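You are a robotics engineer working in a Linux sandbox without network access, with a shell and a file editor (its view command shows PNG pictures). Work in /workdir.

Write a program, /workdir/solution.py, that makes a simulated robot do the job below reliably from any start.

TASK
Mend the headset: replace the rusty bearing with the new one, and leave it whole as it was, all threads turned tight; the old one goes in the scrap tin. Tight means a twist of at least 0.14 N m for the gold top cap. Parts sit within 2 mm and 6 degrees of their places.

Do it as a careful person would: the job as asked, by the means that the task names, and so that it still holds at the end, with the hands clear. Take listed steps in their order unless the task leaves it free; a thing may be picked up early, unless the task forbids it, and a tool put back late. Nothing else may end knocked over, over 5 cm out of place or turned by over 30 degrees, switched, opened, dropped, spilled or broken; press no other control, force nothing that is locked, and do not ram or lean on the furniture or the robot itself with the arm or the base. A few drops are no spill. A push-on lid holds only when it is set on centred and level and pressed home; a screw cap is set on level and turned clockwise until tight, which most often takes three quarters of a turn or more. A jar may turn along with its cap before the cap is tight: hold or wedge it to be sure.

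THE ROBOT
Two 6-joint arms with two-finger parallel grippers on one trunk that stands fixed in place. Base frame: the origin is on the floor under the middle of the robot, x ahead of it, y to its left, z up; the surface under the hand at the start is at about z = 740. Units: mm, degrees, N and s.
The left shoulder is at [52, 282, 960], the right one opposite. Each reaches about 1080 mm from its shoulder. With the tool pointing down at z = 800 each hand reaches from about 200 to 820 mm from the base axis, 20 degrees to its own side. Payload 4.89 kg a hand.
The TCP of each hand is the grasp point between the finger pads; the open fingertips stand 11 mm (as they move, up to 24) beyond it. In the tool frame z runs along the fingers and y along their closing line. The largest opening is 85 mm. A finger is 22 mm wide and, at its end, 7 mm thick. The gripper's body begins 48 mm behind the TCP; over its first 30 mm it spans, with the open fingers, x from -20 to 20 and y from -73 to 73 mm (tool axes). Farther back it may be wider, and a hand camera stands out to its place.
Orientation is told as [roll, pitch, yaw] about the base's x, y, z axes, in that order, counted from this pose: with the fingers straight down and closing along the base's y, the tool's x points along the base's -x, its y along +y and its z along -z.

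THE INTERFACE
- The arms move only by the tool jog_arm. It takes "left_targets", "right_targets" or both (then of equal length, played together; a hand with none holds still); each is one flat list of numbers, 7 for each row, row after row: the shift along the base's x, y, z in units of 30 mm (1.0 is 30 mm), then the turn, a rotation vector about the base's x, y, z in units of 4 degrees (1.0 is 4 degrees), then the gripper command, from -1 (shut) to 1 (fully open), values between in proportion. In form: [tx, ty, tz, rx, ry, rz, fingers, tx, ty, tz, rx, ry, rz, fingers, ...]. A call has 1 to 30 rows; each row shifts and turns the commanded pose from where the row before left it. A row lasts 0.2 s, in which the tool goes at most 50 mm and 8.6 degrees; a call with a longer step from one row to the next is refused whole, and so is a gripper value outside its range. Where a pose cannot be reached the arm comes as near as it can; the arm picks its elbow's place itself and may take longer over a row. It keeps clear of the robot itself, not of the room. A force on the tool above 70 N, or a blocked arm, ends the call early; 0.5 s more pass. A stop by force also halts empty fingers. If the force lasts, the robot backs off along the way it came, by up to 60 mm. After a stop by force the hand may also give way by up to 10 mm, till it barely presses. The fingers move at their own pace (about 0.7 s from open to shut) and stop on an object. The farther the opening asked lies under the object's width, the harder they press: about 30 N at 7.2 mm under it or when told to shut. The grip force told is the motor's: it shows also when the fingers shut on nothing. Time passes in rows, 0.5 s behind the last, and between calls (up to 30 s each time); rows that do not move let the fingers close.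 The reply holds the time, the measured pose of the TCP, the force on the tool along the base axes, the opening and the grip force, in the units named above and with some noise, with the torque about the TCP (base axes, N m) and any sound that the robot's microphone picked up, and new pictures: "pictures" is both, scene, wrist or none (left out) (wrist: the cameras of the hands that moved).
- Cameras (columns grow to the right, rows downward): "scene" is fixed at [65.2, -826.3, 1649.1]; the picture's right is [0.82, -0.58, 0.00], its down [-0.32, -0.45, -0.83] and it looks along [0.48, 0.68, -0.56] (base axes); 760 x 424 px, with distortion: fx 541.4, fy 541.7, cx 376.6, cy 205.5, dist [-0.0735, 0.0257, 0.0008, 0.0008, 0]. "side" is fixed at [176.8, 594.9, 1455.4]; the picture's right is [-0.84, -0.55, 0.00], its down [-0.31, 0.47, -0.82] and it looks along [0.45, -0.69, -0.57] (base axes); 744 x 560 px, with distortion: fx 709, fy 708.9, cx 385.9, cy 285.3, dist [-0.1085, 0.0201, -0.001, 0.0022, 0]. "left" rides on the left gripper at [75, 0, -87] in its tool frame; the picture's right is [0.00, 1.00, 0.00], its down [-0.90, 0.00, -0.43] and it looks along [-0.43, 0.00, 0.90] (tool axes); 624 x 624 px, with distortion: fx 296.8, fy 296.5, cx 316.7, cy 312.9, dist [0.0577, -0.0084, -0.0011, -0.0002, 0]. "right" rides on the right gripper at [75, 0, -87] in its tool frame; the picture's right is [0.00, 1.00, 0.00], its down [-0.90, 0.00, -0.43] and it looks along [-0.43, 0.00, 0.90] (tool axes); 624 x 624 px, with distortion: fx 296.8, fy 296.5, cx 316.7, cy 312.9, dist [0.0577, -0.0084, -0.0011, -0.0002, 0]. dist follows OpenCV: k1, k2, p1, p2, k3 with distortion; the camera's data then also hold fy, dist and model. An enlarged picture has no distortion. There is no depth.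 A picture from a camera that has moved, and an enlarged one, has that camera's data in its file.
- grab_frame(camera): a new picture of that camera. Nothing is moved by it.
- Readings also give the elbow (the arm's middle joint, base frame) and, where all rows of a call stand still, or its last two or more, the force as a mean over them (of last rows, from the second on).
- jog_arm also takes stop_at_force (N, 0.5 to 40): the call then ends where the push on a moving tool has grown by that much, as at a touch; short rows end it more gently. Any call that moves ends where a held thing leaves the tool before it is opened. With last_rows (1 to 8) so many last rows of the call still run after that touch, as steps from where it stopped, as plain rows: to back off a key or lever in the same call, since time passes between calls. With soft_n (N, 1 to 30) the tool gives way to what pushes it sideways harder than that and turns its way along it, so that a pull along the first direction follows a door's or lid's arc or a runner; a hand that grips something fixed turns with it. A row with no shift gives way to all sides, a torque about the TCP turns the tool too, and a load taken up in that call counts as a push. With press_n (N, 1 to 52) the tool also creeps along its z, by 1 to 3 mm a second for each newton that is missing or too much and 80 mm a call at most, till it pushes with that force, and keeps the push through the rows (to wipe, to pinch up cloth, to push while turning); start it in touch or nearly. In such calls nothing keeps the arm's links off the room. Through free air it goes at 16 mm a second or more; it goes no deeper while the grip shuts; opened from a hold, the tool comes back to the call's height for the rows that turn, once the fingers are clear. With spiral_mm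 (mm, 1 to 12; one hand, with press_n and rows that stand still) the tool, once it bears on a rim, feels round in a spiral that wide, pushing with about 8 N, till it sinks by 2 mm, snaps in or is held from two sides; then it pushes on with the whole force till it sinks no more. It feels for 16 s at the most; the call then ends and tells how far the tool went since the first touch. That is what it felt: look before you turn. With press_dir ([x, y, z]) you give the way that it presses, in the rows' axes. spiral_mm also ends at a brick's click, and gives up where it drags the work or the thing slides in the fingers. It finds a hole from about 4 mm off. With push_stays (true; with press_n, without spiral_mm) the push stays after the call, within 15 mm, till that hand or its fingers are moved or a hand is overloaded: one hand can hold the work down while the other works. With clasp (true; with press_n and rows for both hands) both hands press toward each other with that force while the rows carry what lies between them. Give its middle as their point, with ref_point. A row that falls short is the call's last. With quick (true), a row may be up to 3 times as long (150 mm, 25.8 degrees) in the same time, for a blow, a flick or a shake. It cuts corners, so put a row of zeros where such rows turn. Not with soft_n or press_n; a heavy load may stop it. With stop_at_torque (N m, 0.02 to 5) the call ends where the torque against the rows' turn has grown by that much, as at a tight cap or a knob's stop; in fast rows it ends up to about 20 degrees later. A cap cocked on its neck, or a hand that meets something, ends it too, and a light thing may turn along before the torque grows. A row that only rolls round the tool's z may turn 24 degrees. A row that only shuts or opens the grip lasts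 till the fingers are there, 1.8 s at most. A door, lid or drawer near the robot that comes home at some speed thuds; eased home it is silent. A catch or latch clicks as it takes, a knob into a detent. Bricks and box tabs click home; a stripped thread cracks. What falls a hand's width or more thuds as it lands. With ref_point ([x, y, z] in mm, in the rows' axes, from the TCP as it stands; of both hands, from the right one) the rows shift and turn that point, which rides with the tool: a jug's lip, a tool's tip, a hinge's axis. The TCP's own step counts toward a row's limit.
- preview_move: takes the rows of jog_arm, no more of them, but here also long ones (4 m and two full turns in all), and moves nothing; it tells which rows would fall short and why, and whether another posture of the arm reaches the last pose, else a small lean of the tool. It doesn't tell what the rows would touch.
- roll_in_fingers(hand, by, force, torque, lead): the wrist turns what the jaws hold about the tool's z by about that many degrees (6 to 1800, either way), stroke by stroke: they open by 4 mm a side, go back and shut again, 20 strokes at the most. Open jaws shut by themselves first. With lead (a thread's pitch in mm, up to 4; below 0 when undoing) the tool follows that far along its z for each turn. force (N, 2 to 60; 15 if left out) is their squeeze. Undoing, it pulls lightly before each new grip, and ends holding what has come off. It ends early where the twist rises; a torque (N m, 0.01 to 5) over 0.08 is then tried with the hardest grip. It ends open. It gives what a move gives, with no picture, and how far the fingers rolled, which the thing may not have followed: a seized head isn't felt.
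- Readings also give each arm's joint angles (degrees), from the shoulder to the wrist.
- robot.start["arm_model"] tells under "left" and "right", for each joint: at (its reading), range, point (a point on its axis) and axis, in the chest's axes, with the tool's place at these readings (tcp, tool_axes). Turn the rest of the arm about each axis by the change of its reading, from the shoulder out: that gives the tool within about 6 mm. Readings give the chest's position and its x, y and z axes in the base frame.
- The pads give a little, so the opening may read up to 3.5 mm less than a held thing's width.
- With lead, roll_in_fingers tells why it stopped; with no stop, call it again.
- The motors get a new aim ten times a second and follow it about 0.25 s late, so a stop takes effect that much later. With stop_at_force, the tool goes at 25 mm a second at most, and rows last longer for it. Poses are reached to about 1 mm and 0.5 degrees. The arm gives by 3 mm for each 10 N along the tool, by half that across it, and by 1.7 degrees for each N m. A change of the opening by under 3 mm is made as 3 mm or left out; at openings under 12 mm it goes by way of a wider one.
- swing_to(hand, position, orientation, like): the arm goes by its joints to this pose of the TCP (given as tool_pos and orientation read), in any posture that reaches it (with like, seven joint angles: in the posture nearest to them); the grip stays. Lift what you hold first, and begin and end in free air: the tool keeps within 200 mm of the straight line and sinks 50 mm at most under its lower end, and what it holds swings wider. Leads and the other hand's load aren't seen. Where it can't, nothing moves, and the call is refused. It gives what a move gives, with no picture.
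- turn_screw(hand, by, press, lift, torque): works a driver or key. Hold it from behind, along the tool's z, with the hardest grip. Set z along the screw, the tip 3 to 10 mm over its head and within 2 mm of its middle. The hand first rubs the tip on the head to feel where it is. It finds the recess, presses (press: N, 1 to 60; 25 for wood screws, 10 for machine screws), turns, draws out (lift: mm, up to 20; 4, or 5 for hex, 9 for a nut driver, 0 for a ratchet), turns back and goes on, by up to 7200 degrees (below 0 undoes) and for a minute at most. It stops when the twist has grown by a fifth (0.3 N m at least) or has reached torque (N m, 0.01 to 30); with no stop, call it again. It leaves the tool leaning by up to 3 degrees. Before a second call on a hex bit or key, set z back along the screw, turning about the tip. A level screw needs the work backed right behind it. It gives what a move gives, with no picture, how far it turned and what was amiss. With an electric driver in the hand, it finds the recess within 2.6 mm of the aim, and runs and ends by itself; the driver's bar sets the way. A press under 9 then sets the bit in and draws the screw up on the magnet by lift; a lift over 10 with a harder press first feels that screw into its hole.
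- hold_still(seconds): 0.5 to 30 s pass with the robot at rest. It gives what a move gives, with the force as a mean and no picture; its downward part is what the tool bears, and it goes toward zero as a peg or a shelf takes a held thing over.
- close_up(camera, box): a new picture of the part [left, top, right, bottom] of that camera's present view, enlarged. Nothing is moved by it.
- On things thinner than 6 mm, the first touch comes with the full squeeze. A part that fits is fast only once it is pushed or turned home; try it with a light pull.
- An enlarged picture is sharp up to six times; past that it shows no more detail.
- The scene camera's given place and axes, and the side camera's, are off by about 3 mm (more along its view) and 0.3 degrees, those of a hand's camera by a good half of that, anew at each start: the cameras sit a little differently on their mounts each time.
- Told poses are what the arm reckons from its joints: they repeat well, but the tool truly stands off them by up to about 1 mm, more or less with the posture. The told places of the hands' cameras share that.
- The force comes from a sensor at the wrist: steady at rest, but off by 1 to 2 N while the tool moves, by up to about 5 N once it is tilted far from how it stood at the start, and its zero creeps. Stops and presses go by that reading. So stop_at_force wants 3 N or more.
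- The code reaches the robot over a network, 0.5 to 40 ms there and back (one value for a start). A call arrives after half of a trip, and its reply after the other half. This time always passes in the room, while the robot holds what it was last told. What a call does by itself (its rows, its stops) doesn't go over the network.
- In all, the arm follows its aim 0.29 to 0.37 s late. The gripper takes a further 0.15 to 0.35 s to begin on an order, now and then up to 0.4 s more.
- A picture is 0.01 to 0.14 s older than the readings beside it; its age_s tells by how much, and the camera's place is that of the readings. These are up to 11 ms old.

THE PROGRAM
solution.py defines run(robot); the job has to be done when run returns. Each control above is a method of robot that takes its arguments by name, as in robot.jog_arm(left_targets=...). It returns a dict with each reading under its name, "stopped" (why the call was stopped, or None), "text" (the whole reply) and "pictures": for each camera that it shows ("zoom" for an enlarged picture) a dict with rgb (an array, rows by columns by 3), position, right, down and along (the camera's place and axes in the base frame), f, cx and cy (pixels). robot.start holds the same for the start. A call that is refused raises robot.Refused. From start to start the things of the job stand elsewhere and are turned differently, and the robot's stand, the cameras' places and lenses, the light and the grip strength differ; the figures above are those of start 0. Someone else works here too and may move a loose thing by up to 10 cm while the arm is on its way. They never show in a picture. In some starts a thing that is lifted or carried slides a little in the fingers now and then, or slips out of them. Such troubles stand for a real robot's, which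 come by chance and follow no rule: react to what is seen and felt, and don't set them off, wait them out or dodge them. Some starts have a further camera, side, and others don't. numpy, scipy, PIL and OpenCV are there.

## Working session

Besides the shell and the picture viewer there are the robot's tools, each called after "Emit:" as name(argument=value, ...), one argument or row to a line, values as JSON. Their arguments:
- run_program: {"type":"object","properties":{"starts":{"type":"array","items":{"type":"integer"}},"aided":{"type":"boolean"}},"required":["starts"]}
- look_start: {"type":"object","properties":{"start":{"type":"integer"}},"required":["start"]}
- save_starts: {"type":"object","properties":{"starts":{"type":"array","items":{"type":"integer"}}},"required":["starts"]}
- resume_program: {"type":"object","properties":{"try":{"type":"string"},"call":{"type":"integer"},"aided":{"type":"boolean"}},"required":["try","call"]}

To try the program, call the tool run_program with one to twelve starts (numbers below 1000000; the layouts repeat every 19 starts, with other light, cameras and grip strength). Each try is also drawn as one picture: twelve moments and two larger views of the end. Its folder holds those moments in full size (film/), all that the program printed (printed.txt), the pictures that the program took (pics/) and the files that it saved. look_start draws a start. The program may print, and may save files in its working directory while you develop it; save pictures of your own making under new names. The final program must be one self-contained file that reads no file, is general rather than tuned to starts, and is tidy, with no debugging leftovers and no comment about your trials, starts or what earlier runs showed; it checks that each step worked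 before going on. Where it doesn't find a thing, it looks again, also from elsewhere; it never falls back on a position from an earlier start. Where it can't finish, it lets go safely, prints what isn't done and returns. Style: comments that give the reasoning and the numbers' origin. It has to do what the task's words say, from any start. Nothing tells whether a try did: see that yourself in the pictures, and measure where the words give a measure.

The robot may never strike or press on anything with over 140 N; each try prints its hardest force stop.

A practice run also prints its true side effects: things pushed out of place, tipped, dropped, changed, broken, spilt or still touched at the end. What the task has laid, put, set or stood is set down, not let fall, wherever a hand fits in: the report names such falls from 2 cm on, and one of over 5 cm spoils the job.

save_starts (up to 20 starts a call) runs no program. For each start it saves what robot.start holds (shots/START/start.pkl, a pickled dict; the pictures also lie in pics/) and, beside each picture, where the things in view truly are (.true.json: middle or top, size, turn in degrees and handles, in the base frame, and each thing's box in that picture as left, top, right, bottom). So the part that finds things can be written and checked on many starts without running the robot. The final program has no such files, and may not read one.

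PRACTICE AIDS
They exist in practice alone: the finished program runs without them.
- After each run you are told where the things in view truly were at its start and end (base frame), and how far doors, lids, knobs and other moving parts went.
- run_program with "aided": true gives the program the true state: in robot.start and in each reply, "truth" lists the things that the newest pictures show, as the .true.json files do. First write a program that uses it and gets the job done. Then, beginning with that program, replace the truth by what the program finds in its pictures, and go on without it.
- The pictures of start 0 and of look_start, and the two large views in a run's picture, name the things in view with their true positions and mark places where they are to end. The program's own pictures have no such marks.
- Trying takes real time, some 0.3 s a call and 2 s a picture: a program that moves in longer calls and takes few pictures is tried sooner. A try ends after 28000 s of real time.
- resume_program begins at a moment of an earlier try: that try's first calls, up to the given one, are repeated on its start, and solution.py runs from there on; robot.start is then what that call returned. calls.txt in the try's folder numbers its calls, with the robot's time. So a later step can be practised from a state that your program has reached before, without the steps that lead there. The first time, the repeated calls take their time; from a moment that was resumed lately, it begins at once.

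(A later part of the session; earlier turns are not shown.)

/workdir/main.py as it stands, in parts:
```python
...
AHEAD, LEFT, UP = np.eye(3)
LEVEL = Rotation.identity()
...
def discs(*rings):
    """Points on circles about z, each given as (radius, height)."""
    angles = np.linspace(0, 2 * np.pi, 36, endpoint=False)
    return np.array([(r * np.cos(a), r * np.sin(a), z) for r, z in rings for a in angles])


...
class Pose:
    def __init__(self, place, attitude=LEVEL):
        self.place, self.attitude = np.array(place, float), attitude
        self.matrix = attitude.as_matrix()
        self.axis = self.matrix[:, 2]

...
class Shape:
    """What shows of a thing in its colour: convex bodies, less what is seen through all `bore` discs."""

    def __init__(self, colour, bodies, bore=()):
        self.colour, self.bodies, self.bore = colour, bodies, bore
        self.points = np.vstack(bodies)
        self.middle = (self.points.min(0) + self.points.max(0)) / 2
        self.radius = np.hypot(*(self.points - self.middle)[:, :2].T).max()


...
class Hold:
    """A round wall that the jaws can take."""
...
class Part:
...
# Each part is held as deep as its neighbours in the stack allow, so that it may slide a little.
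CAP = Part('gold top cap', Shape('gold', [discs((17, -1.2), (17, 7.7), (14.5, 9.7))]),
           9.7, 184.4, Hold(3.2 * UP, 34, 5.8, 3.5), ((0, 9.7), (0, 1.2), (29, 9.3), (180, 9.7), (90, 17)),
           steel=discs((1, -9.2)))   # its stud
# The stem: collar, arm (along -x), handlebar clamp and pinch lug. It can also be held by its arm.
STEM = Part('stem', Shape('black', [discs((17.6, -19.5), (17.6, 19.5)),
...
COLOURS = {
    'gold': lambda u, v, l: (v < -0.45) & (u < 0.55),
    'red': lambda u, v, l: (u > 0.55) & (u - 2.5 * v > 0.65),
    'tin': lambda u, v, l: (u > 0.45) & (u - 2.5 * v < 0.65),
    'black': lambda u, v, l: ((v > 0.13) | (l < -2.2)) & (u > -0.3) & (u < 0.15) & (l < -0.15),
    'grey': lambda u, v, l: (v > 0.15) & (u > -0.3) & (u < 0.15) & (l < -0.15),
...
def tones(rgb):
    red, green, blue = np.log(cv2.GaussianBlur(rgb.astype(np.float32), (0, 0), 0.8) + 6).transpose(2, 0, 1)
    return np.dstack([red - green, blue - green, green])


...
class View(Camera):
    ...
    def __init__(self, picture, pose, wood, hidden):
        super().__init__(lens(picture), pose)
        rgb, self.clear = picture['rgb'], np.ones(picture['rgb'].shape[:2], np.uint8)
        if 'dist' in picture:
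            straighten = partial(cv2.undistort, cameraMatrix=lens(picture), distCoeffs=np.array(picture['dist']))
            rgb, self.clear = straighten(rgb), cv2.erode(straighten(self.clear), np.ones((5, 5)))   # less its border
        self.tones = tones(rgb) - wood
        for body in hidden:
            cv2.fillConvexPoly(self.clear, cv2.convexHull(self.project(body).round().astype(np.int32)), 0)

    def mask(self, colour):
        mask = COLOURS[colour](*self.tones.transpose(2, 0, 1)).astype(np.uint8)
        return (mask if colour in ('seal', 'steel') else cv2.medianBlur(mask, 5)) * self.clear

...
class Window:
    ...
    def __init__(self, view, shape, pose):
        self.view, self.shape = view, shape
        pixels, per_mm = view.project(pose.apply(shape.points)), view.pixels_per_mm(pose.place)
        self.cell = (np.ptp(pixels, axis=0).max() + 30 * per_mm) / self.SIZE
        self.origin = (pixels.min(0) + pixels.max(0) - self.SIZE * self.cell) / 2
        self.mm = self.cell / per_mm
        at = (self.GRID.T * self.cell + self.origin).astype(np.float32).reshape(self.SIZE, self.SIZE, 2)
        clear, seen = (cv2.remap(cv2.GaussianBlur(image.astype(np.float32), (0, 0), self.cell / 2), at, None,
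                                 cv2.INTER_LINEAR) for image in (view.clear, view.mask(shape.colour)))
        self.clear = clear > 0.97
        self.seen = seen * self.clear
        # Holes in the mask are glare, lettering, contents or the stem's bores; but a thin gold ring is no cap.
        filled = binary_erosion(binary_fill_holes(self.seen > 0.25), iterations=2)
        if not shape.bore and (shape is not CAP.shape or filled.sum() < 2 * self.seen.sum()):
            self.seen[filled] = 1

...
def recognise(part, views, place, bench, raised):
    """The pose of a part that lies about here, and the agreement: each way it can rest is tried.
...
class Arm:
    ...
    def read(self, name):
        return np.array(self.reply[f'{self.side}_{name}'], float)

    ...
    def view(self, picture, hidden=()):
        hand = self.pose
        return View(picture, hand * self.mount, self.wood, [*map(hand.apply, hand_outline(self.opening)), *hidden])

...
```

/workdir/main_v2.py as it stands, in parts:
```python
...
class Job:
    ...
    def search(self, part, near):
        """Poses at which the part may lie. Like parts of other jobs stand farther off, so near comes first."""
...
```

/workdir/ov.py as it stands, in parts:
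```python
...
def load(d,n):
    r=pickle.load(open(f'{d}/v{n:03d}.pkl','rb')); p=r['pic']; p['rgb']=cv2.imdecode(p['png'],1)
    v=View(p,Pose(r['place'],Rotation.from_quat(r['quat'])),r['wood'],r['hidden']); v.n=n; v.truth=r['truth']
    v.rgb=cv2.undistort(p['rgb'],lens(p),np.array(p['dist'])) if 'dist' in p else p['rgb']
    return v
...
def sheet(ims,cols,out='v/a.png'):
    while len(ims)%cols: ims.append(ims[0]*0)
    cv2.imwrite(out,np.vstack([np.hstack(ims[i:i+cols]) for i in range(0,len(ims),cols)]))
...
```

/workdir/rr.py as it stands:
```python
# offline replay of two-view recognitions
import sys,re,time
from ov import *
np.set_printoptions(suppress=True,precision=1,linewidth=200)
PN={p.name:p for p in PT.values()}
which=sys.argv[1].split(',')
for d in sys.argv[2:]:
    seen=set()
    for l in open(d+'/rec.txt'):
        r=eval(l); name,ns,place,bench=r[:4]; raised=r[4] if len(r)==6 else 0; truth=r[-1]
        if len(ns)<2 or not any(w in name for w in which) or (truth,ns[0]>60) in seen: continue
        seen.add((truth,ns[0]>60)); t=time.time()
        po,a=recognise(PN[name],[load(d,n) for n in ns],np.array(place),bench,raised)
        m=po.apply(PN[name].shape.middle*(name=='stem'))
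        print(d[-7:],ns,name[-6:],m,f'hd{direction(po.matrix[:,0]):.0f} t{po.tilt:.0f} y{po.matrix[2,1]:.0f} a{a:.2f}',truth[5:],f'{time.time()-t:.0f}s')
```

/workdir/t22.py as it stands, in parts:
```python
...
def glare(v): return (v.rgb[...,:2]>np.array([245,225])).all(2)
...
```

View /workdir/v/a.png

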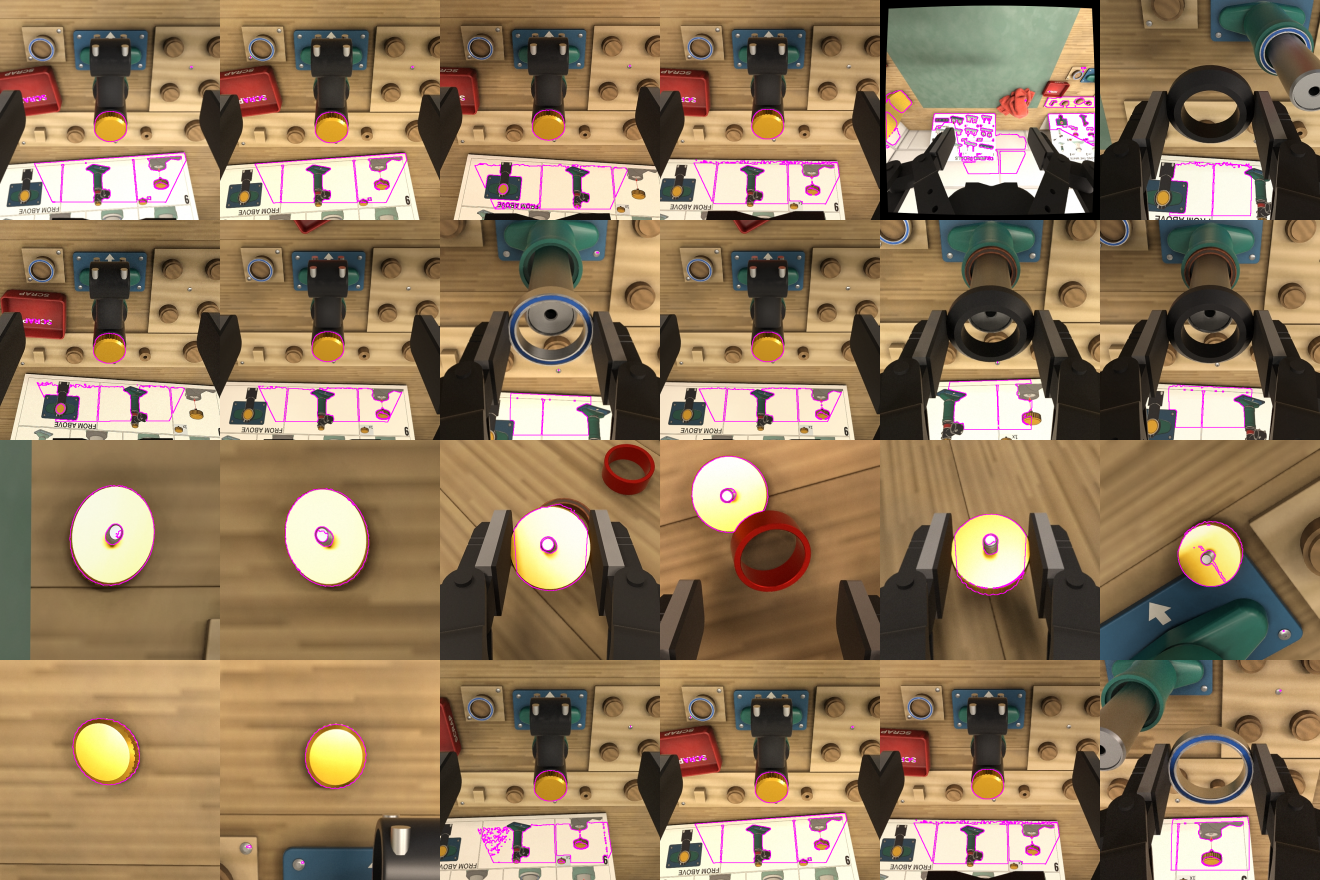

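```bash
cd /workdir && cat > ed15.py <<'E'
s=open('main.py').read()
def rep(a,b,n=1):
    global s
    assert s.count(a)==n,(s.count(a),a)
    s=s.replace(a,b)
rep('''CAP = Part('gold top cap', Shape('gold', [discs((17, -1.2), (17, 7.7), (14.5, 9.7))]),
           9.7, 184.4, Hold(3.2 * UP, 34, 5.8, 3.5), ((0, 9.7), (0, 1.2), (29, 9.3), (180, 9.7), (90, 17)),
           steel=discs((1, -9.2)))   # its stud
''','''CAP_HEAD = [discs((17, -1.2), (17, 7.7), (14.5, 9.7))]
CAP = Part('gold top cap', Shape('gold', CAP_HEAD),
           9.7, 184.4, Hold(3.2 * UP, 34, 5.8, 3.5), ((0, 9.7), (0, 1.2), (29, 9.3), (180, 9.7), (90, 17)),
           Shape('gold', CAP_HEAD, glares=True),   # its flat underside mirrors the lamp
           steel=discs((1, -9.2)))   # its stud
''')
rep('''    def __init__(self, colour, bodies, bore=()):
        self.colour, self.bodies, self.bore = colour, bodies, bore
''','''    def __init__(self, colour, bodies, bore=(), glares=False):
        self.colour, self.bodies, self.bore, self.glares = colour, bodies, bore, glares
''')
rep('''        self.tones = tones(rgb) - wood
''','''        self.tones = tones(rgb) - wood
        self.glare = (rgb[..., :2] > (245, 225)).all(2)   # too bright for its colour to be told; wood never is
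''')
rep('''    def mask(self, colour):
        mask = COLOURS[colour](*self.tones.transpose(2, 0, 1)).astype(np.uint8)
''','''    def mask(self, colour, glares=False):
        mask = (COLOURS[colour](*self.tones.transpose(2, 0, 1)) | self.glare & glares).astype(np.uint8)
''')
rep('''cv2.INTER_LINEAR) for image in (view.clear, view.mask(shape.colour)))''','''cv2.INTER_LINEAR) for image in (view.clear, view.mask(shape.colour, shape.glares)))''')
rep("(shape is not CAP.shape or filled","(shape.colour != 'gold' or filled")
open('main.py','w').write(s)
E
python3 rr.py cap runs/029_start124 runs/027_start106 runs/025_start76 runs/028_* runs/032_* runs/030_* > old.txt; python3 ed15.py && awk 'length>120' main.py;  python3 rr.py cap runs/029_start124 runs/027_start106 runs/025_start76 runs/028_* runs/032_* runs/030_* > new.txt; paste -d'|' <(cut -d']' -f2- old.txt | sed -E 's/ +/ /g; s/.*\] hd[-0-9]+ (t[0-9]+) y[-0-9]+ (a[-0-9.]+).*/\1 \2/') <(sed -E 's/ +/ /g; s/ hd[-0-9]+//; s/ y[-0-9]+ / /; s/yaw[-0-9.]+//; s/op cap//' new.txt) | cut -c1-130
```

```text
t65 a0.78|tart124 [16, 17]  [501.1 121.9 764.2] t65 a0.78 [506. 124. 754.]  tilt162 3s
t59 a0.80|tart124 [61, 62]  [501.8 123. 762.3] t59 a0.80 [506. 124. 754.]  tilt162 3s
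t180 a1.13|tart106 [73, 74]  [582.1 182.1 749.7] t180 a1.13 [582. 182. 750.]  tilt180 2s
t0 a0.99|tart106 [78, 79]  [643.1 125.7 741.2] t0 a0.99 [643. 126. 741.]  tilt0 2s
t0 a0.98|start76 [169, 170]  [341.2 28. 741.8] t0 a0.98 [341. 28. 741.]  tilt0 2s
t0 a0.98|start76 [173, 174]  [340.9 -11.4 741.8] t0 a0.98 [341. -11. 741.]  tilt0 2s
t0 a0.98|tart110 [17, 18]  [ 357.4 -338.9 750. ] t0 a0.98 [ 357. -339. 750.]  tilt0 2s
t0 a0.98|tart112 [85, 86]  [562.2 375.6 749.6] t0 a0.98 [562. 376. 750.]  tilt0 2s
t0 a0.98|tart113 [69, 70]  [449.7 187.4 750.2] t0 a0.98 [450. 187. 750.]  tilt0 2s
t29 a0.99|tart114 [72, 73]  [415.6 24.4 750.1] t29 a0.99 [414. 24. 750.]  tilt0 2s
t29 a0.98|tart115 [19, 20]  [ 713. -177.2 749.4] t29 a0.98 [ 711. -176. 750.]  tilt0 2s
t29 a0.98|tart115 [66, 67]  [ 753.5 -176.4 749.4] t29 a0.98 [ 752. -176. 750.]  tilt0 3s
t29 a0.99|tart116 [16, 17]  [461.9 -24.3 749.4] t29 a0.99 [460. -24. 750.]  tilt0 2s
t29 a0.98|tart126 [15, 16]  [364.3 75.4 749.9] t29 a0.98 [363. 76. 750.]  tilt0 3s
t0 a0.98|tart129 [17, 18]  [ 329.2 -162.9 749.7] t0 a0.98 [ 330. -163. 750.]  tilt0 3s
t180 a1.13|tart129 [99, 100]  [ 331.8 -397.2 749.7] t180 a1.13 [ 332. -398. 750.]  tilt180 3s
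t0 a0.98|tart129 [104, 105]  [421.6 -21. 741.2] t0 a0.98 [422. -22. 741.]  tilt0 2s
t180 a1.13|tart129 [108, 109]  [423.4 -32.7 749.7] t180 a1.13 [424. -33. 750.]  tilt180 2s
t0 a0.98|tart129 [113, 114]  [ 344.9 -100.3 741.2] t0 a0.98 [ 346. -101. 741.]  tilt0 2s
t29 a0.99|tart129 [119, 120]  [ 352.6 -338.1 749.3] t29 a0.99 [ 353. -339. 749.]  tilt29 3s
t29 a0.98|tart132 [84, 85]  [447.4 182.9 748.8] t29 a0.98 [447. 182. 750.]  tilt0 2s
t0 a0.98|tart133 [15, 16]  [502.1 129.4 749.4] t0 a0.98 [502. 130. 750.]  tilt0 2s
t0 a0.99|tart133 [54, 55]  [500.9 130.6 749.4] t0 a0.99 [501. 131. 750.]  tilt0 2s
t0 a0.99|tart134 [104, 105]  [ 709.5 -174.9 750.3] t0 a0.99 [ 710. -175. 750.]  tilt0 2s
t0 a0.99|tart134 [109, 110]  [ 807.7 -205.1 750.3] t0 a0.99 [ 808. -205. 750.]  tilt0 2s
t0 a0.99|tart134 [116, 117]  [ 806.5 -197.8 750.3] t0 a0.99 [ 807. -198. 750.]  tilt0 3s
t0 a0.98|tart135 [55, 56]  [463.6 -24.2 749.8] t0 a0.98 [463. -25. 750.]  tilt0 3s
t29 a0.98|tart118 [19, 20]  [663.3 77.8 748.7] t29 a0.98 [662. 77. 750.]  tilt0 3s
t29 a0.98|tart124 [79, 80]  [451.4 179.4 749.8] t29 a0.98 [449. 180. 750.]  tilt0 2s
t180 a0.99|tart127 [17, 18]  [520.5 55.8 750.3] t180 a0.99 [521. 56. 750.]  tilt180 3s
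t0 a0.99|tart127 [56, 57]  [442.8 24.9 741.8] t0 a0.99 [443. 25. 741.]  tilt0 2s
t0 a0.99|tart127 [60, 61]  [446. 21.9 741.8] t0 a0.99 [446. 22. 741.]  tilt0 2s
t90 a0.92|tart127 [64, 65]  [443. 23.9 757.6] t90 a0.92 [443. 24. 757.]  tilt90 2s
t0 a0.99|tart127 [69, 70]  [404.1 -88.2 750.3] t0 a0.99 [404. -88. 750.]  tilt0 2s
t0 a0.98|tart129 [17, 18]  [ 330.7 -162.5 749.7] t0 a0.98 [ 331. -163. 750.]  tilt0 2s
```

```bash
cd /workdir && cmp solution.py main_v8.py && echo "solution.py = v8 (the file that ran 10 unaided tries)"; diff main_v8.py main.py; cat > t23.py <<'E'
from ov import *
import main
np.set_printoptions(suppress=True,precision=1)
print(main.__file__)
vs=[load('runs/029_start124',n) for n in (16,17)]
f=main.fit
def g(views,shape,pose,free,frame=LEVEL):
    r=f(views,shape,pose,free,frame)
    if shape.glares: print(len(views),free,r[0].place,round(r[0].tilt),round(r[1],2))
    return r
main.fit=g
po,a=recognise(CAP,vs,np.array([507.3,124.1,751.]),740.,35); print(po.place,po.tilt,a)
for v in vs: print(v.glare.sum(), v.mask('gold').sum(), v.mask('gold',True).sum())
E
python3 t23.py
```

```text
solution.py = v8 (the file that ran 10 unaided tries)
113,114c113,114
<     def __init__(self, colour, bodies, bore=()):
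<         self.colour, self.bodies, self.bore = colour, bodies, bore
---
>     def __init__(self, colour, bodies, bore=(), glares=False):
>         self.colour, self.bodies, self.bore, self.glares = colour, bodies, bore, glares
163c163,164
< CAP = Part('gold top cap', Shape('gold', [discs((17, -1.2), (17, 7.7), (14.5, 9.7))]),
---
> CAP_HEAD = [discs((17, -1.2), (17, 7.7), (14.5, 9.7))]
> CAP = Part('gold top cap', Shape('gold', CAP_HEAD),
164a166
>            Shape('gold', CAP_HEAD, glares=True),   # its flat underside mirrors the lamp
298a301
>         self.glare = (rgb[..., :2] > (245, 225)).all(2)   # too bright for its colour to be told; wood never is
302,303c305,306
<     def mask(self, colour):
<         mask = COLOURS[colour](*self.tones.transpose(2, 0, 1)).astype(np.uint8)
---
>     def mask(self, colour, glares=False):
>         mask = (COLOURS[colour](*self.tones.transpose(2, 0, 1)) | self.glare & glares).astype(np.uint8)
342c345
<                                  cv2.INTER_LINEAR) for image in (view.clear, view.mask(shape.colour)))
---
>                                  cv2.INTER_LINEAR) for image in (view.clear, view.mask(shape.colour, shape.glares)))
347c350
<         if not shape.bore and (shape is not CAP.shape or filled.sum() < 2 * self.seen.sum()):
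---
>         if not shape.bore and (shape.colour != 'gold' or filled.sum() < 2 * self.seen.sum()):
/workdir/main.py
2 xyzc [507.  123.6 755. ] 180 0.8
1 xy [511.4 118.4 755. ] 180 0.49
1 xy [507.  123.6 755. ] 180 0.98
2 xyzabc [500.2 115.2 769.6] 117 0.87
1 xy [505.8 115.2 769.6] 117 0.77
1 xy [499.8 115.3 769.6] 117 0.92
1 xy [505.8 115.2 769.6] 117 0.76
1 xy [499.8 115.3 769.6] 117 0.92
[501.1 121.9 764.2] 64.76693736562508 0.7794535597411294
0 10892 10892
0 24755 24755
```

```bash
cd /workdir && sed -n 292,310p main.py; python3 - <<'E'
from ov import *
for d,n in (('runs/029_start124',16),('runs/029_start124',33),('runs/029_start124',100),('runs/027_start106',75),('runs/022_start43',128),('runs/021_start35',238)):
    v=load(d,n); r=v.rgb.reshape(-1,3); top=r[np.argsort(-r[:,1].astype(int))[:4000]]
    print(d,n,v.rgb.dtype,'max',r.max(0),'brightest median',np.median(top,0),'glare',v.glare.sum(),(v.rgb[...,:2]>np.array([245,225])).all(2).sum())
E
```

```text
    CELL = 2   # mm in a plan

    def __init__(self, picture, pose, wood, hidden):
        super().__init__(lens(picture), pose)
        rgb, self.clear = picture['rgb'], np.ones(picture['rgb'].shape[:2], np.uint8)
        if 'dist' in picture:
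            straighten = partial(cv2.undistort, cameraMatrix=lens(picture), distCoeffs=np.array(picture['dist']))
            rgb, self.clear = straighten(rgb), cv2.erode(straighten(self.clear), np.ones((5, 5)))   # less its border
        self.tones = tones(rgb) - wood
        self.glare = (rgb[..., :2] > (245, 225)).all(2)   # too bright for its colour to be told; wood never is
        for body in hidden:
            cv2.fillConvexPoly(self.clear, cv2.convexHull(self.project(body).round().astype(np.int32)), 0)

    def mask(self, colour, glares=False):
        mask = (COLOURS[colour](*self.tones.transpose(2, 0, 1)) | self.glare & glares).astype(np.uint8)
        return (mask if colour in ('seal', 'steel') else cv2.medianBlur(mask, 5)) * self.clear

    def sample(self, image, points):
        return cv2.remap(image.astype(np.float32), self.project(points).astype(np.float32), None, cv2.INTER_LINEAR)
runs/029_start124 16 uint8 max [239 228 224] brightest median [229. 225. 159.] glare 0 0
runs/029_start124 33 uint8 max [255 245 237] brightest median [246. 243. 172.] glare 8203 8203
runs/029_start124 100 uint8 max [255 250 242] brightest median [250. 246. 177.] glare 13452 13452
runs/027_start106 75 uint8 max [247 243 236] brightest median [238. 240. 200.] glare 11 11
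runs/022_start43 128 uint8 max [255 255 255] brightest median [255. 255. 243.] glare 32437 32437
runs/021_start35 238 uint8 max [255 255 254] brightest median [255. 255. 230.] glare 36851 36851
```

```bash
cd /workdir && cp main_v8.py main.py && cat > ed16.py <<'E'
s=open('main.py').read()
def rep(a,b,n=1):
    global s
    assert s.count(a)==n,(s.count(a),a)
    s=s.replace(a,b)
rep('''CAP = Part('gold top cap', Shape('gold', [discs((17, -1.2), (17, 7.7), (14.5, 9.7))]),
           9.7, 184.4, Hold(3.2 * UP, 34, 5.8, 3.5), ((0, 9.7), (0, 1.2), (29, 9.3), (180, 9.7), (90, 17)),
           steel=discs((1, -9.2)))   # its stud
''','''CAP_HEAD = [discs((17, -1.2), (17, 7.7), (14.5, 9.7))]
CAP = Part('gold top cap', Shape('gold', CAP_HEAD),
           9.7, 184.4, Hold(3.2 * UP, 34, 5.8, 3.5), ((0, 9.7), (0, 1.2), (29, 9.3), (180, 9.7), (90, 17)),
           Shape('glaring gold', CAP_HEAD),   # its flat underside mirrors the lamp
           steel=discs((1, -9.2)))   # its stud
''')
rep('''    'red': lambda''','''    'glaring gold': lambda u, v, l: (v < -0.45) & (u < 0.55) | (l > 0.2) & (u < -0.06),   # glare clips the red
    'red': lambda''')
rep("(shape is not CAP.shape or filled","(shape.bodies is not CAP_HEAD or filled")
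open('main.py','w').write(s)
E
python3 ed16.py && awk 'length>120' main.py
python3 rr.py cap runs/029_start124 runs/027_start106 runs/025_start76 runs/028_* runs/032_* runs/030_* > new.txt
python3 - <<'E'
import re
for o,n in zip(open('old.txt'),open('new.txt')):
    a,b=(re.search(r' (t\d+) y\S+ (a\S+)',x).groups() for x in (o,n))
    if a!=b: print(a,'->',re.sub(' +',' ',n.strip()))
print(len(open('new.txt').readlines()),'recognitions compared')
E
cat > t24.py <<'E'
import random
from ov import *
from multiprocessing import Pool
def one(f):
    d,n=os.path.dirname(f),int(f[-7:-4]); v=load(d,n); u,w,l=v.tones.transpose(2,0,1)
    extra=v.mask('glaring gold')*(1-v.mask('gold')); near=cv2.dilate(v.mask('gold'),np.ones((61,61)))
    return int((extra*(w<0.12)*(1-near)).sum()),int((extra*near*(w<0.2)).sum()),0,d,n
random.seed(1); fs=glob.glob('runs/0[23]*/v*.pkl'); random.shuffle(fs)
with Pool(2) as p: R=p.map(one,fs[:2000])
def distinct(R,k):
    seen=set(); out=[]
    for r in R:
        if r[3] not in seen: seen.add(r[3]); out.append(r)
    return out[:k]
R.sort(reverse=True); top=distinct(R,6); R.sort(key=lambda r:-r[1]); top+=distinct(R,6)
ims=[]
for r in top:
    v=load(r[3],r[4]); im=v.rgb.copy(); im[cv2.morphologyEx(v.mask('glaring gold'),cv2.MORPH_GRADIENT,np.ones((3,3),np.uint8))>0]=(255,0,255); ims.append(cv2.resize(im,(220,220),interpolation=cv2.INTER_AREA)[...,::-1])
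sheet(ims,6)
E
python3 t24.py
```

```text
('t65', 'a0.78') -> tart124 [16, 17] op cap [506.3 123.4 754.9] hd-1 t168 y-0 a1.08 [506. 124. 754.] yaw-43.0 tilt162 3s
('t59', 'a0.80') -> tart124 [61, 62] op cap [505.7 123.5 755.4] hd-5 t169 y-0 a1.04 [506. 124. 754.] yaw-43.0 tilt162 3s
35 recognitions compared
```

View /workdir/v/a.png

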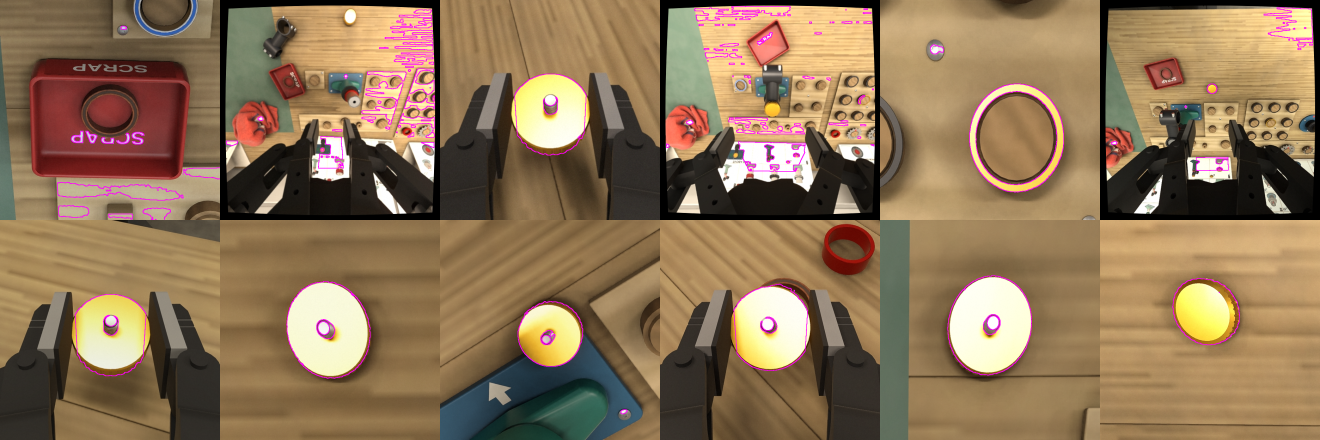

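```bash
cd /workdir && cp main.py main_v9.py && cp main.py solution.py && python3 -c "import solution; print('imports fine')"
```

```text
imports fine
```

Emit:
run_program(
  starts=[1010,1011,1012,1013,1014,1015,1016,1017,1018,1022],
)

```text
start 1010: the program ran to its end; ended at 473 s after 287 calls; force stops 0; side effects: none; picture: runs/034_start1010/film.png
truly, at the start (base frame, mm): green head tube middle [605.0, 225.0, 815.0], turned -90.0 degrees; new bearing middle [588.0, 113.0, 762.0], turned -90.0 degrees; black bearing cover middle [605.0, 225.0, 862.0], turned -90.0 degrees; red steerer sleeve middle [605.0, 225.0, 875.0], turned -90.0 degrees; short black stem middle [573.0, 225.0, 903.0], turned -90.0 degrees; gold top cap middle [605.0, 225.0, 924.0], turned -90.0 degrees; scrap tin top [682.0, 41.0, 744.0], turned -80.0 degrees; black cog spacer middle [575.0, 510.0, 761.0], turned -90.0 degrees; black cog spacer middle [575.0, 580.0, 761.0], turned -90.0 degrees; black cog spacer middle [645.0, 510.0, 761.0], turned -90.0 degrees; gold base shim middle [645.0, 580.0, 761.0], turned -90.0 degrees; scrap tin middle [682.0, 41.0, 754.0], turned -80.0 degrees
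truly, at the end (base frame, mm): green head tube middle [605.0, 225.0, 815.0], turned -90.0 degrees; new bearing middle [605.0, 225.0, 855.0], turned -90.0 degrees; black bearing cover middle [605.0, 225.0, 862.0], turned -89.0 degrees; red steerer sleeve middle [605.0, 225.0, 875.0], turned -90.0 degrees; short black stem middle [573.0, 226.0, 903.0], turned -92.0 degrees; gold top cap middle [605.0, 225.0, 924.0], turned 123.0 degrees; rusty bearing middle [683.0, 42.0, 748.0], turned -90.0 degrees; scrap tin top [682.0, 41.0, 744.0], turned -80.0 degrees; scrap tin middle [682.0, 41.0, 754.0], turned -80.0 degrees; black cog spacer middle [575.0, 510.0, 761.0], turned -90.0 degrees
The headset is mended and the rusty bearing is in the tin.

start 1011: the program ran to its end; ended at 528 s after 322 calls; force stops 0; side effects: none; picture: runs/034_start1011/film.png
truly, at the start (base frame, mm): green head tube middle [855.0, 75.0, 815.0], turned -90.0 degrees; new bearing middle [838.0, -37.0, 762.0], turned -90.0 degrees; black bearing cover middle [855.0, 75.0, 862.0], turned -90.0 degrees; red steerer sleeve middle [855.0, 75.0, 875.0], turned -90.0 degrees; short black stem middle [823.0, 75.0, 903.0], turned -90.0 degrees; gold top cap middle [855.0, 75.0, 924.0], turned -90.0 degrees; scrap tin top [927.0, -88.0, 744.0], turned -80.0 degrees
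truly, at the end (base frame, mm): green head tube middle [855.0, 75.0, 815.0], turned -90.0 degrees; new bearing middle [855.0, 75.0, 855.0], turned -90.0 degrees; black bearing cover middle [855.0, 75.0, 862.0], turned -90.0 degrees; red steerer sleeve middle [855.0, 75.0, 875.0], turned -90.0 degrees; short black stem middle [823.0, 75.0, 903.0], turned -91.0 degrees; gold top cap middle [855.0, 75.0, 924.0], turned 63.0 degrees; rusty bearing middle [922.0, -89.0, 748.0], turned -90.0 degrees; scrap tin top [927.0, -88.0, 744.0], turned -80.0 degrees; scrap tin middle [927.0, -88.0, 754.0], turned -80.0 degrees; black cog spacer middle [825.0, 360.0, 761.0], turned -90.0 degrees
The headset is mended and the rusty bearing is in the tin.

start 1012: the program ran to its end; ended at 726 s after 436 calls; force stops 0; side effects: none; picture: runs/034_start1012/film.png
truly, at the start (base frame, mm): green head tube middle [705.0, 25.0, 815.0], turned -90.0 degrees; new bearing middle [688.0, -87.0, 762.0], turned -90.0 degrees; black bearing cover middle [705.0, 25.0, 862.0], turned -90.0 degrees; red steerer sleeve middle [705.0, 25.0, 875.0], turned -90.0 degrees; short black stem middle [673.0, 25.0, 903.0], turned -90.0 degrees; gold top cap middle [705.0, 25.0, 924.0], turned -90.0 degrees; scrap tin top [631.0, -184.0, 744.0], turned -1.0 degrees; black cog spacer middle [675.0, 310.0, 761.0], turned -90.0 degrees; black cog spacer middle [675.0, 380.0, 761.0], turned -90.0 degrees; black cog spacer middle [745.0, 310.0, 761.0], turned -90.0 degrees
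truly, at the end (base frame, mm): green head tube middle [705.0, 25.0, 815.0], turned -90.0 degrees; new bearing middle [705.0, 25.0, 855.0], turned -90.0 degrees; black bearing cover middle [705.0, 25.0, 862.0], turned -90.0 degrees; red steerer sleeve middle [705.0, 25.0, 876.0], turned -89.0 degrees; short black stem middle [673.0, 25.0, 903.0], turned -90.0 degrees; gold top cap middle [705.0, 25.0, 924.0], turned 109.0 degrees; rusty bearing middle [631.0, -182.0, 748.0], turned -157.0 degrees; scrap tin top [631.0, -184.0, 744.0], turned -1.0 degrees; scrap tin middle [631.0, -184.0, 754.0], turned -1.0 degrees; black cog spacer middle [675.0, 310.0, 761.0], turned -90.0 degrees
The headset is mended and the rusty bearing is in the tin.

start 1013: the program ran to its end; ended at 618 s after 366 calls; force stops 0; side effects: none; picture: runs/034_start1013/film.png
truly, at the start (base frame, mm): new bearing middle [555.0, -225.0, 774.0], turned -90.0 degrees; green head tube middle [555.0, -225.0, 815.0], turned -90.0 degrees; new bearing middle [538.0, -337.0, 762.0], turned -90.0 degrees; black bearing cover middle [555.0, -225.0, 862.0], turned -90.0 degrees; red steerer sleeve middle [555.0, -225.0, 875.0], turned -90.0 degrees; short black stem middle [523.0, -225.0, 903.0], turned -90.0 degrees; gold top cap middle [555.0, -225.0, 924.0], turned -90.0 degrees; rusty bearing middle [555.0, -225.0, 855.0], turned -90.0 degrees; scrap tin top [631.0, -374.0, 744.0], turned -92.0 degrees; black cog spacer middle [525.0, 60.0, 761.0], turned -90.0 degrees; black cog spacer middle [595.0, 60.0, 761.0], turned -90.0 degrees; black cog spacer middle [525.0, 130.0, 761.0], turned -90.0 degrees; gold base shim middle [595.0, 130.0, 761.0], turned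 -90.0 degrees; black cog spacer middle [665.0, 60.0, 761.0], turned -90.0 degrees; black cog spacer middle [525.0, 200.0, 761.0], turned -90.0 degrees; black cog spacer middle [665.0, 130.0, 761.0], turned -90.0 degrees
truly, at the end (base frame, mm): new bearing middle [555.0, -225.0, 774.0], turned -90.0 degrees; green head tube middle [555.0, -225.0, 815.0], turned -90.0 degrees; new bearing middle [555.0, -225.0, 855.0], turned -90.0 degrees; black bearing cover middle [555.0, -225.0, 862.0], turned -89.0 degrees; red steerer sleeve middle [555.0, -225.0, 875.0], turned -89.0 degrees; short black stem middle [523.0, -225.0, 903.0], turned -89.0 degrees; gold top cap middle [555.0, -225.0, 924.0], turned 125.0 degrees; rusty bearing middle [631.0, -374.0, 748.0], turned -90.0 degrees; scrap tin top [631.0, -374.0, 744.0], turned -92.0 degrees; scrap tin middle [631.0, -374.0, 754.0], turned -92.0 degrees; black cog spacer middle [525.0, 60.0, 761.0], turned -90.0 degrees
The headset is mended and the rusty bearing is in the tin.

start 1014: the program ran to its end; ended at 479 s after 288 calls; force stops 0; side effects: none; picture: runs/034_start1014/film.png
truly, at the start (base frame, mm): green head tube middle [655.0, 375.0, 815.0], turned -90.0 degrees; new bearing middle [638.0, 263.0, 762.0], turned -90.0 degrees; black bearing cover middle [655.0, 375.0, 862.0], turned -90.0 degrees; red steerer sleeve middle [655.0, 375.0, 875.0], turned -90.0 degrees; short black stem middle [623.0, 375.0, 903.0], turned -90.0 degrees; gold top cap middle [655.0, 375.0, 924.0], turned -90.0 degrees; rusty bearing middle [655.0, 375.0, 855.0], turned -90.0 degrees; scrap tin top [683.0, 166.0, 744.0], turned -175.0 degrees; black cog spacer middle [625.0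, 660.0, 761.0], turned -90.0 degrees; black cog spacer middle [695.0, 660.0, 761.0], turned -90.0 degrees; black cog spacer middle [625.0, 730.0, 761.0], turned -90.0 degrees
truly, at the end (base frame, mm): green head tube middle [655.0, 375.0, 815.0], turned -90.0 degrees; new bearing middle [655.0, 375.0, 855.0], turned -90.0 degrees; black bearing cover middle [655.0, 375.0, 862.0], turned -90.0 degrees; red steerer sleeve middle [655.0, 375.0, 876.0], turned -90.0 degrees; short black stem middle [623.0, 375.0, 903.0], turned -91.0 degrees; gold top cap middle [655.0, 375.0, 924.0], turned 124.0 degrees; rusty bearing middle [681.0, 167.0, 748.0], turned -135.0 degrees; scrap tin top [683.0, 166.0, 744.0], turned -175.0 degrees; scrap tin middle [683.0, 166.0, 754.0], turned -175.0 degrees; black cog spacer middle [625.0, 660.0, 761.0], turned -90.0 degrees
The headset is mended and the rusty bearing is in the tin.

start 1015: the program ran to its end; ended at 489 s after 295 calls; force stops 0; side effects: none; picture: runs/034_start1015/film.png
truly, at the start (base frame, mm): green head tube middle [755.0, 275.0, 815.0], turned -90.0 degrees; new bearing middle [738.0, 163.0, 762.0], turned -90.0 degrees; black bearing cover middle [755.0, 275.0, 862.0], turned -90.0 degrees; red steerer sleeve middle [755.0, 275.0, 875.0], turned -90.0 degrees; short black stem middle [723.0, 275.0, 903.0], turned -90.0 degrees; gold top cap middle [755.0, 275.0, 924.0], turned -90.0 degrees; scrap tin top [825.0, 94.0, 744.0], turned -95.0 degrees
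truly, at the end (base frame, mm): green head tube middle [755.0, 275.0, 815.0], turned -90.0 degrees; new bearing middle [755.0, 275.0, 855.0], turned -90.0 degrees; black bearing cover middle [755.0, 275.0, 862.0], turned -90.0 degrees; red steerer sleeve middle [755.0, 275.0, 875.0], turned -90.0 degrees; short black stem middle [723.0, 275.0, 903.0], turned -91.0 degrees; gold top cap middle [755.0, 275.0, 924.0], turned 124.0 degrees; rusty bearing middle [827.0, 98.0, 748.0], turned -90.0 degrees; scrap tin top [825.0, 94.0, 744.0], turned -95.0 degrees; scrap tin middle [825.0, 94.0, 754.0], turned -95.0 degrees; black cog spacer middle [725.0, 560.0, 761.0], turned -90.0 degrees
The headset is mended and the rusty bearing is in the tin.

start 1016: the program ran to its end; ended at 487 s after 297 calls; force stops 0; side effects: none; picture: runs/034_start1016/film.png
truly, at the start (base frame, mm): green head tube middle [705.0, 25.0, 815.0], turned -90.0 degrees; new bearing middle [688.0, -87.0, 762.0], turned -90.0 degrees; black bearing cover middle [705.0, 25.0, 862.0], turned -90.0 degrees; red steerer sleeve middle [705.0, 25.0, 875.0], turned -90.0 degrees; short black stem middle [673.0, 25.0, 903.0], turned -90.0 degrees; gold top cap middle [705.0, 25.0, 924.0], turned -90.0 degrees; scrap tin top [781.0, -111.0, 744.0], turned -95.0 degrees; black cog spacer middle [675.0, 310.0, 761.0], turned -90.0 degrees; black cog spacer middle [675.0, 380.0, 761.0], turned -90.0 degrees
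truly, at the end (base frame, mm): green head tube middle [705.0, 25.0, 815.0], turned -90.0 degrees; new bearing middle [705.0, 25.0, 855.0], turned -92.0 degrees; black bearing cover middle [705.0, 25.0, 862.0], turned -75.0 degrees; red steerer sleeve middle [705.0, 25.0, 875.0], turned -90.0 degrees; short black stem middle [673.0, 25.0, 903.0], turned -91.0 degrees; gold top cap middle [705.0, 25.0, 924.0], turned 126.0 degrees; rusty bearing middle [784.0, -113.0, 748.0], turned -90.0 degrees; scrap tin top [781.0, -111.0, 744.0], turned -95.0 degrees; scrap tin middle [781.0, -111.0, 754.0], turned -95.0 degrees; black cog spacer middle [675.0, 310.0, 761.0], turned -90.0 degrees
The headset is mended and the rusty bearing is in the tin.

start 1017: the program ran to its end; ended at 481 s after 288 calls; force stops 0; side effects: none; picture: runs/034_start1017/film.png
truly, at the start (base frame, mm): green head tube middle [555.0, 75.0, 815.0], turned -90.0 degrees; new bearing middle [538.0, -37.0, 762.0], turned -90.0 degrees; black bearing cover middle [555.0, 75.0, 862.0], turned -90.0 degrees; red steerer sleeve middle [555.0, 75.0, 875.0], turned -90.0 degrees; short black stem middle [523.0, 75.0, 903.0], turned -90.0 degrees; gold top cap middle [555.0, 75.0, 924.0], turned -90.0 degrees; scrap tin top [632.0, -90.0, 744.0], turned -96.0 degrees; black cog spacer middle [595.0, 360.0, 761.0], turned -90.0 degrees; black cog spacer middle [525.0, 360.0, 761.0], turned -90.0 degrees; black cog spacer middle [665.0, 360.0, 761.0], turned -90.0 degrees; gold base shim middle [595.0, 430.0, 761.0], turned -90.0 degrees; black cog spacer middle [525.0, 430.0, 761.0], turned -90.0 degrees; black cog spacer middle [665.0, 430.0, 761.0], turned -90.0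 degrees
truly, at the end (base frame, mm): green head tube middle [555.0, 75.0, 815.0], turned -90.0 degrees; new bearing middle [555.0, 75.0, 855.0], turned -90.0 degrees; black bearing cover middle [555.0, 75.0, 862.0], turned -90.0 degrees; red steerer sleeve middle [555.0, 75.0, 876.0], turned -90.0 degrees; short black stem middle [523.0, 76.0, 903.0], turned -92.0 degrees; gold top cap middle [555.0, 75.0, 924.0], turned 125.0 degrees; rusty bearing middle [632.0, -88.0, 748.0], turned -90.0 degrees; scrap tin top [632.0, -90.0, 744.0], turned -96.0 degrees; scrap tin middle [632.0, -90.0, 754.0], turned -96.0 degrees; black cog spacer middle [525.0, 360.0, 761.0], turned -90.0 degrees
The headset is mended and the rusty bearing is in the tin.

start 1018: the program ran to its end; ended at 468 s after 293 calls; force stops 0; side effects: none; picture: runs/034_start1018/film.png
truly, at the start (base frame, mm): green head tube middle [805.0, 125.0, 815.0], turned -90.0 degrees; new bearing middle [788.0, 13.0, 762.0], turned -90.0 degrees; black bearing cover middle [805.0, 125.0, 862.0], turned -90.0 degrees; red steerer sleeve middle [805.0, 125.0, 875.0], turned -90.0 degrees; short black stem middle [773.0, 125.0, 903.0], turned -90.0 degrees; gold top cap middle [805.0, 125.0, 924.0], turned -90.0 degrees; scrap tin top [875.0, -10.0, 744.0], turned -93.0 degrees
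truly, at the end (base frame, mm): green head tube middle [805.0, 125.0, 815.0], turned -90.0 degrees; new bearing middle [805.0, 125.0, 855.0], turned -91.0 degrees; black bearing cover middle [805.0, 125.0, 862.0], turned -89.0 degrees; red steerer sleeve middle [805.0, 125.0, 875.0], turned -90.0 degrees; short black stem middle [773.0, 126.0, 903.0], turned -92.0 degrees; gold top cap middle [805.0, 125.0, 924.0], turned 123.0 degrees; rusty bearing middle [875.0, -12.0, 748.0], turned -90.0 degrees; scrap tin top [875.0, -10.0, 744.0], turned -93.0 degrees; scrap tin middle [875.0, -10.0, 754.0], turned -93.0 degrees; black cog spacer middle [775.0, 410.0, 761.0], turned -90.0 degrees
The headset is mended and the rusty bearing is in the tin.

start 1022: the program ran to its end; ended at 452 s after 289 calls; force stops 0; side effects: none; picture: runs/034_start1022/film.png
truly, at the start (base frame, mm): green head tube middle [555.0, -225.0, 815.0], turned -90.0 degrees; new bearing middle [538.0, -337.0, 762.0], turned -90.0 degrees; black bearing cover middle [555.0, -225.0, 862.0], turned -90.0 degrees; red steerer sleeve middle [555.0, -225.0, 875.0], turned -90.0 degrees; short black stem middle [523.0, -225.0, 903.0], turned -90.0 degrees; gold top cap middle [555.0, -225.0, 924.0], turned -90.0 degrees; scrap tin top [426.0, -217.0, 744.0], turned -129.0 degrees; black cog spacer middle [525.0, 60.0, 761.0], turned -90.0 degrees; black cog spacer middle [595.0, 60.0, 761.0], turned -90.0 degrees; black cog spacer middle [525.0, 130.0, 761.0], turned -90.0 degrees; gold base shim middle [595.0, 130.0, 761.0], turned -90.0 degrees; black cog spacer middle [665.0, 60.0, 761.0], turned -90.0 degrees; red junior jersey middle [723.0, -600.0, 772.0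], its own corners (two of the hem, then the upper outer ends) [[644.0, -605.0, 741.0], [716.0, -597.0, 741.0], [772.0, -699.0, 741.0], [669.0, -524.0, 741.0]], the middle of its top edge [807.0, -623.0, 745.0], 21% lying open; scrap tin middle [426.0, -217.0, 754.0], turned -129.0 degrees; black cog spacer middle [525.0, 200.0, 761.0], turned -90.0 degrees; black cog spacer middle [665.0, 130.0, 761.0], turned -90.0 degrees
truly, at the end (base frame, mm): green head tube middle [555.0, -225.0, 815.0], turned -90.0 degrees; new bearing middle [555.0, -225.0, 855.0], turned -88.0 degrees; black bearing cover middle [555.0, -225.0, 862.0], turned -89.0 degrees; red steerer sleeve middle [555.0, -225.0, 875.0], turned -89.0 degrees; short black stem middle [523.0, -225.0, 903.0], turned -90.0 degrees; gold top cap middle [555.0, -225.0, 924.0], turned 125.0 degrees; rusty bearing middle [424.0, -215.0, 748.0], turned -90.0 degrees; scrap tin top [426.0, -217.0, 744.0], turned -129.0 degrees; scrap tin middle [426.0, -217.0, 754.0], turned -129.0 degrees; black cog spacer middle [525.0, 60.0, 761.0], turned -90.0 degrees
The headset is mended and the rusty bearing is in the tin.
```

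```bash
cd /workdir && cmp solution.py runs/034_start1012/solution.py && echo "solution.py is the tested file"; grep -n -E 'open\(|pickle|truth|import ' solution.py | grep -v open_to
for d in runs/034_*; do echo "${d:5} wide views after the survey: $(awk '$4=="grab_frame" && $2>60 {printf "%s ", $2}' $d/calls.txt)"; done
python3 - <<'E'
import cv2,numpy as np,glob,os
for s in (1011,1012,1013):
    d=f'runs/034_start{s}'
    ts=[l.split()[1] for l in open(d+'/calls.txt') if l.split()[3] in ('close_up','grab_frame')]
    fs=sorted(f for f in glob.glob(d+'/pics/*.png') if not os.path.basename(f).startswith('000'))
    ims=[]
    for f,t in zip(fs[::-1],ts[::-1]):
        if float(t)>60:
            im=cv2.resize(cv2.imread(f),(150,150),interpolation=cv2.INTER_AREA); cv2.putText(im,t,(3,13),0,0.45,(0,255,255),1); ims.insert(0,im)
    while len(ims)%10: ims.append(ims[0]*0)
    cv2.imwrite(f'v/s{s}.png',np.vstack([np.hstack(ims[i:i+10]) for i in range(0,len(ims),10)])); print(s,len(fs),len(ts))
E
```

```text
solution.py is the tested file
11:from dataclasses import dataclass
12:from functools import partial
13:from itertools import product
15:import cv2
16:import numpy as np
17:from scipy.ndimage import binary_erosion, binary_fill_holes
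18:from scipy.spatial.transform import Rotation
034_start1010 wide views after the survey: 219.6 
034_start1011 wide views after the survey: 225.8 268.7 
034_start1012 wide views after the survey: 125.9 255.2 296.6 431.7 482.5 523.0 553.7 
034_start1013 wide views after the survey: 187.3 250.9 375.9 423.5 453.3 
034_start1014 wide views after the survey: 223.8 
034_start1015 wide views after the survey: 232.5 
034_start1016 wide views after the survey: 224.4 270.9 
034_start1017 wide views after the survey: 223.3 
034_start1018 wide views after the survey: 220.3 
034_start1022 wide views after the survey: 209.8 
1011 51 51
1012 71 71
1013 61 61
```

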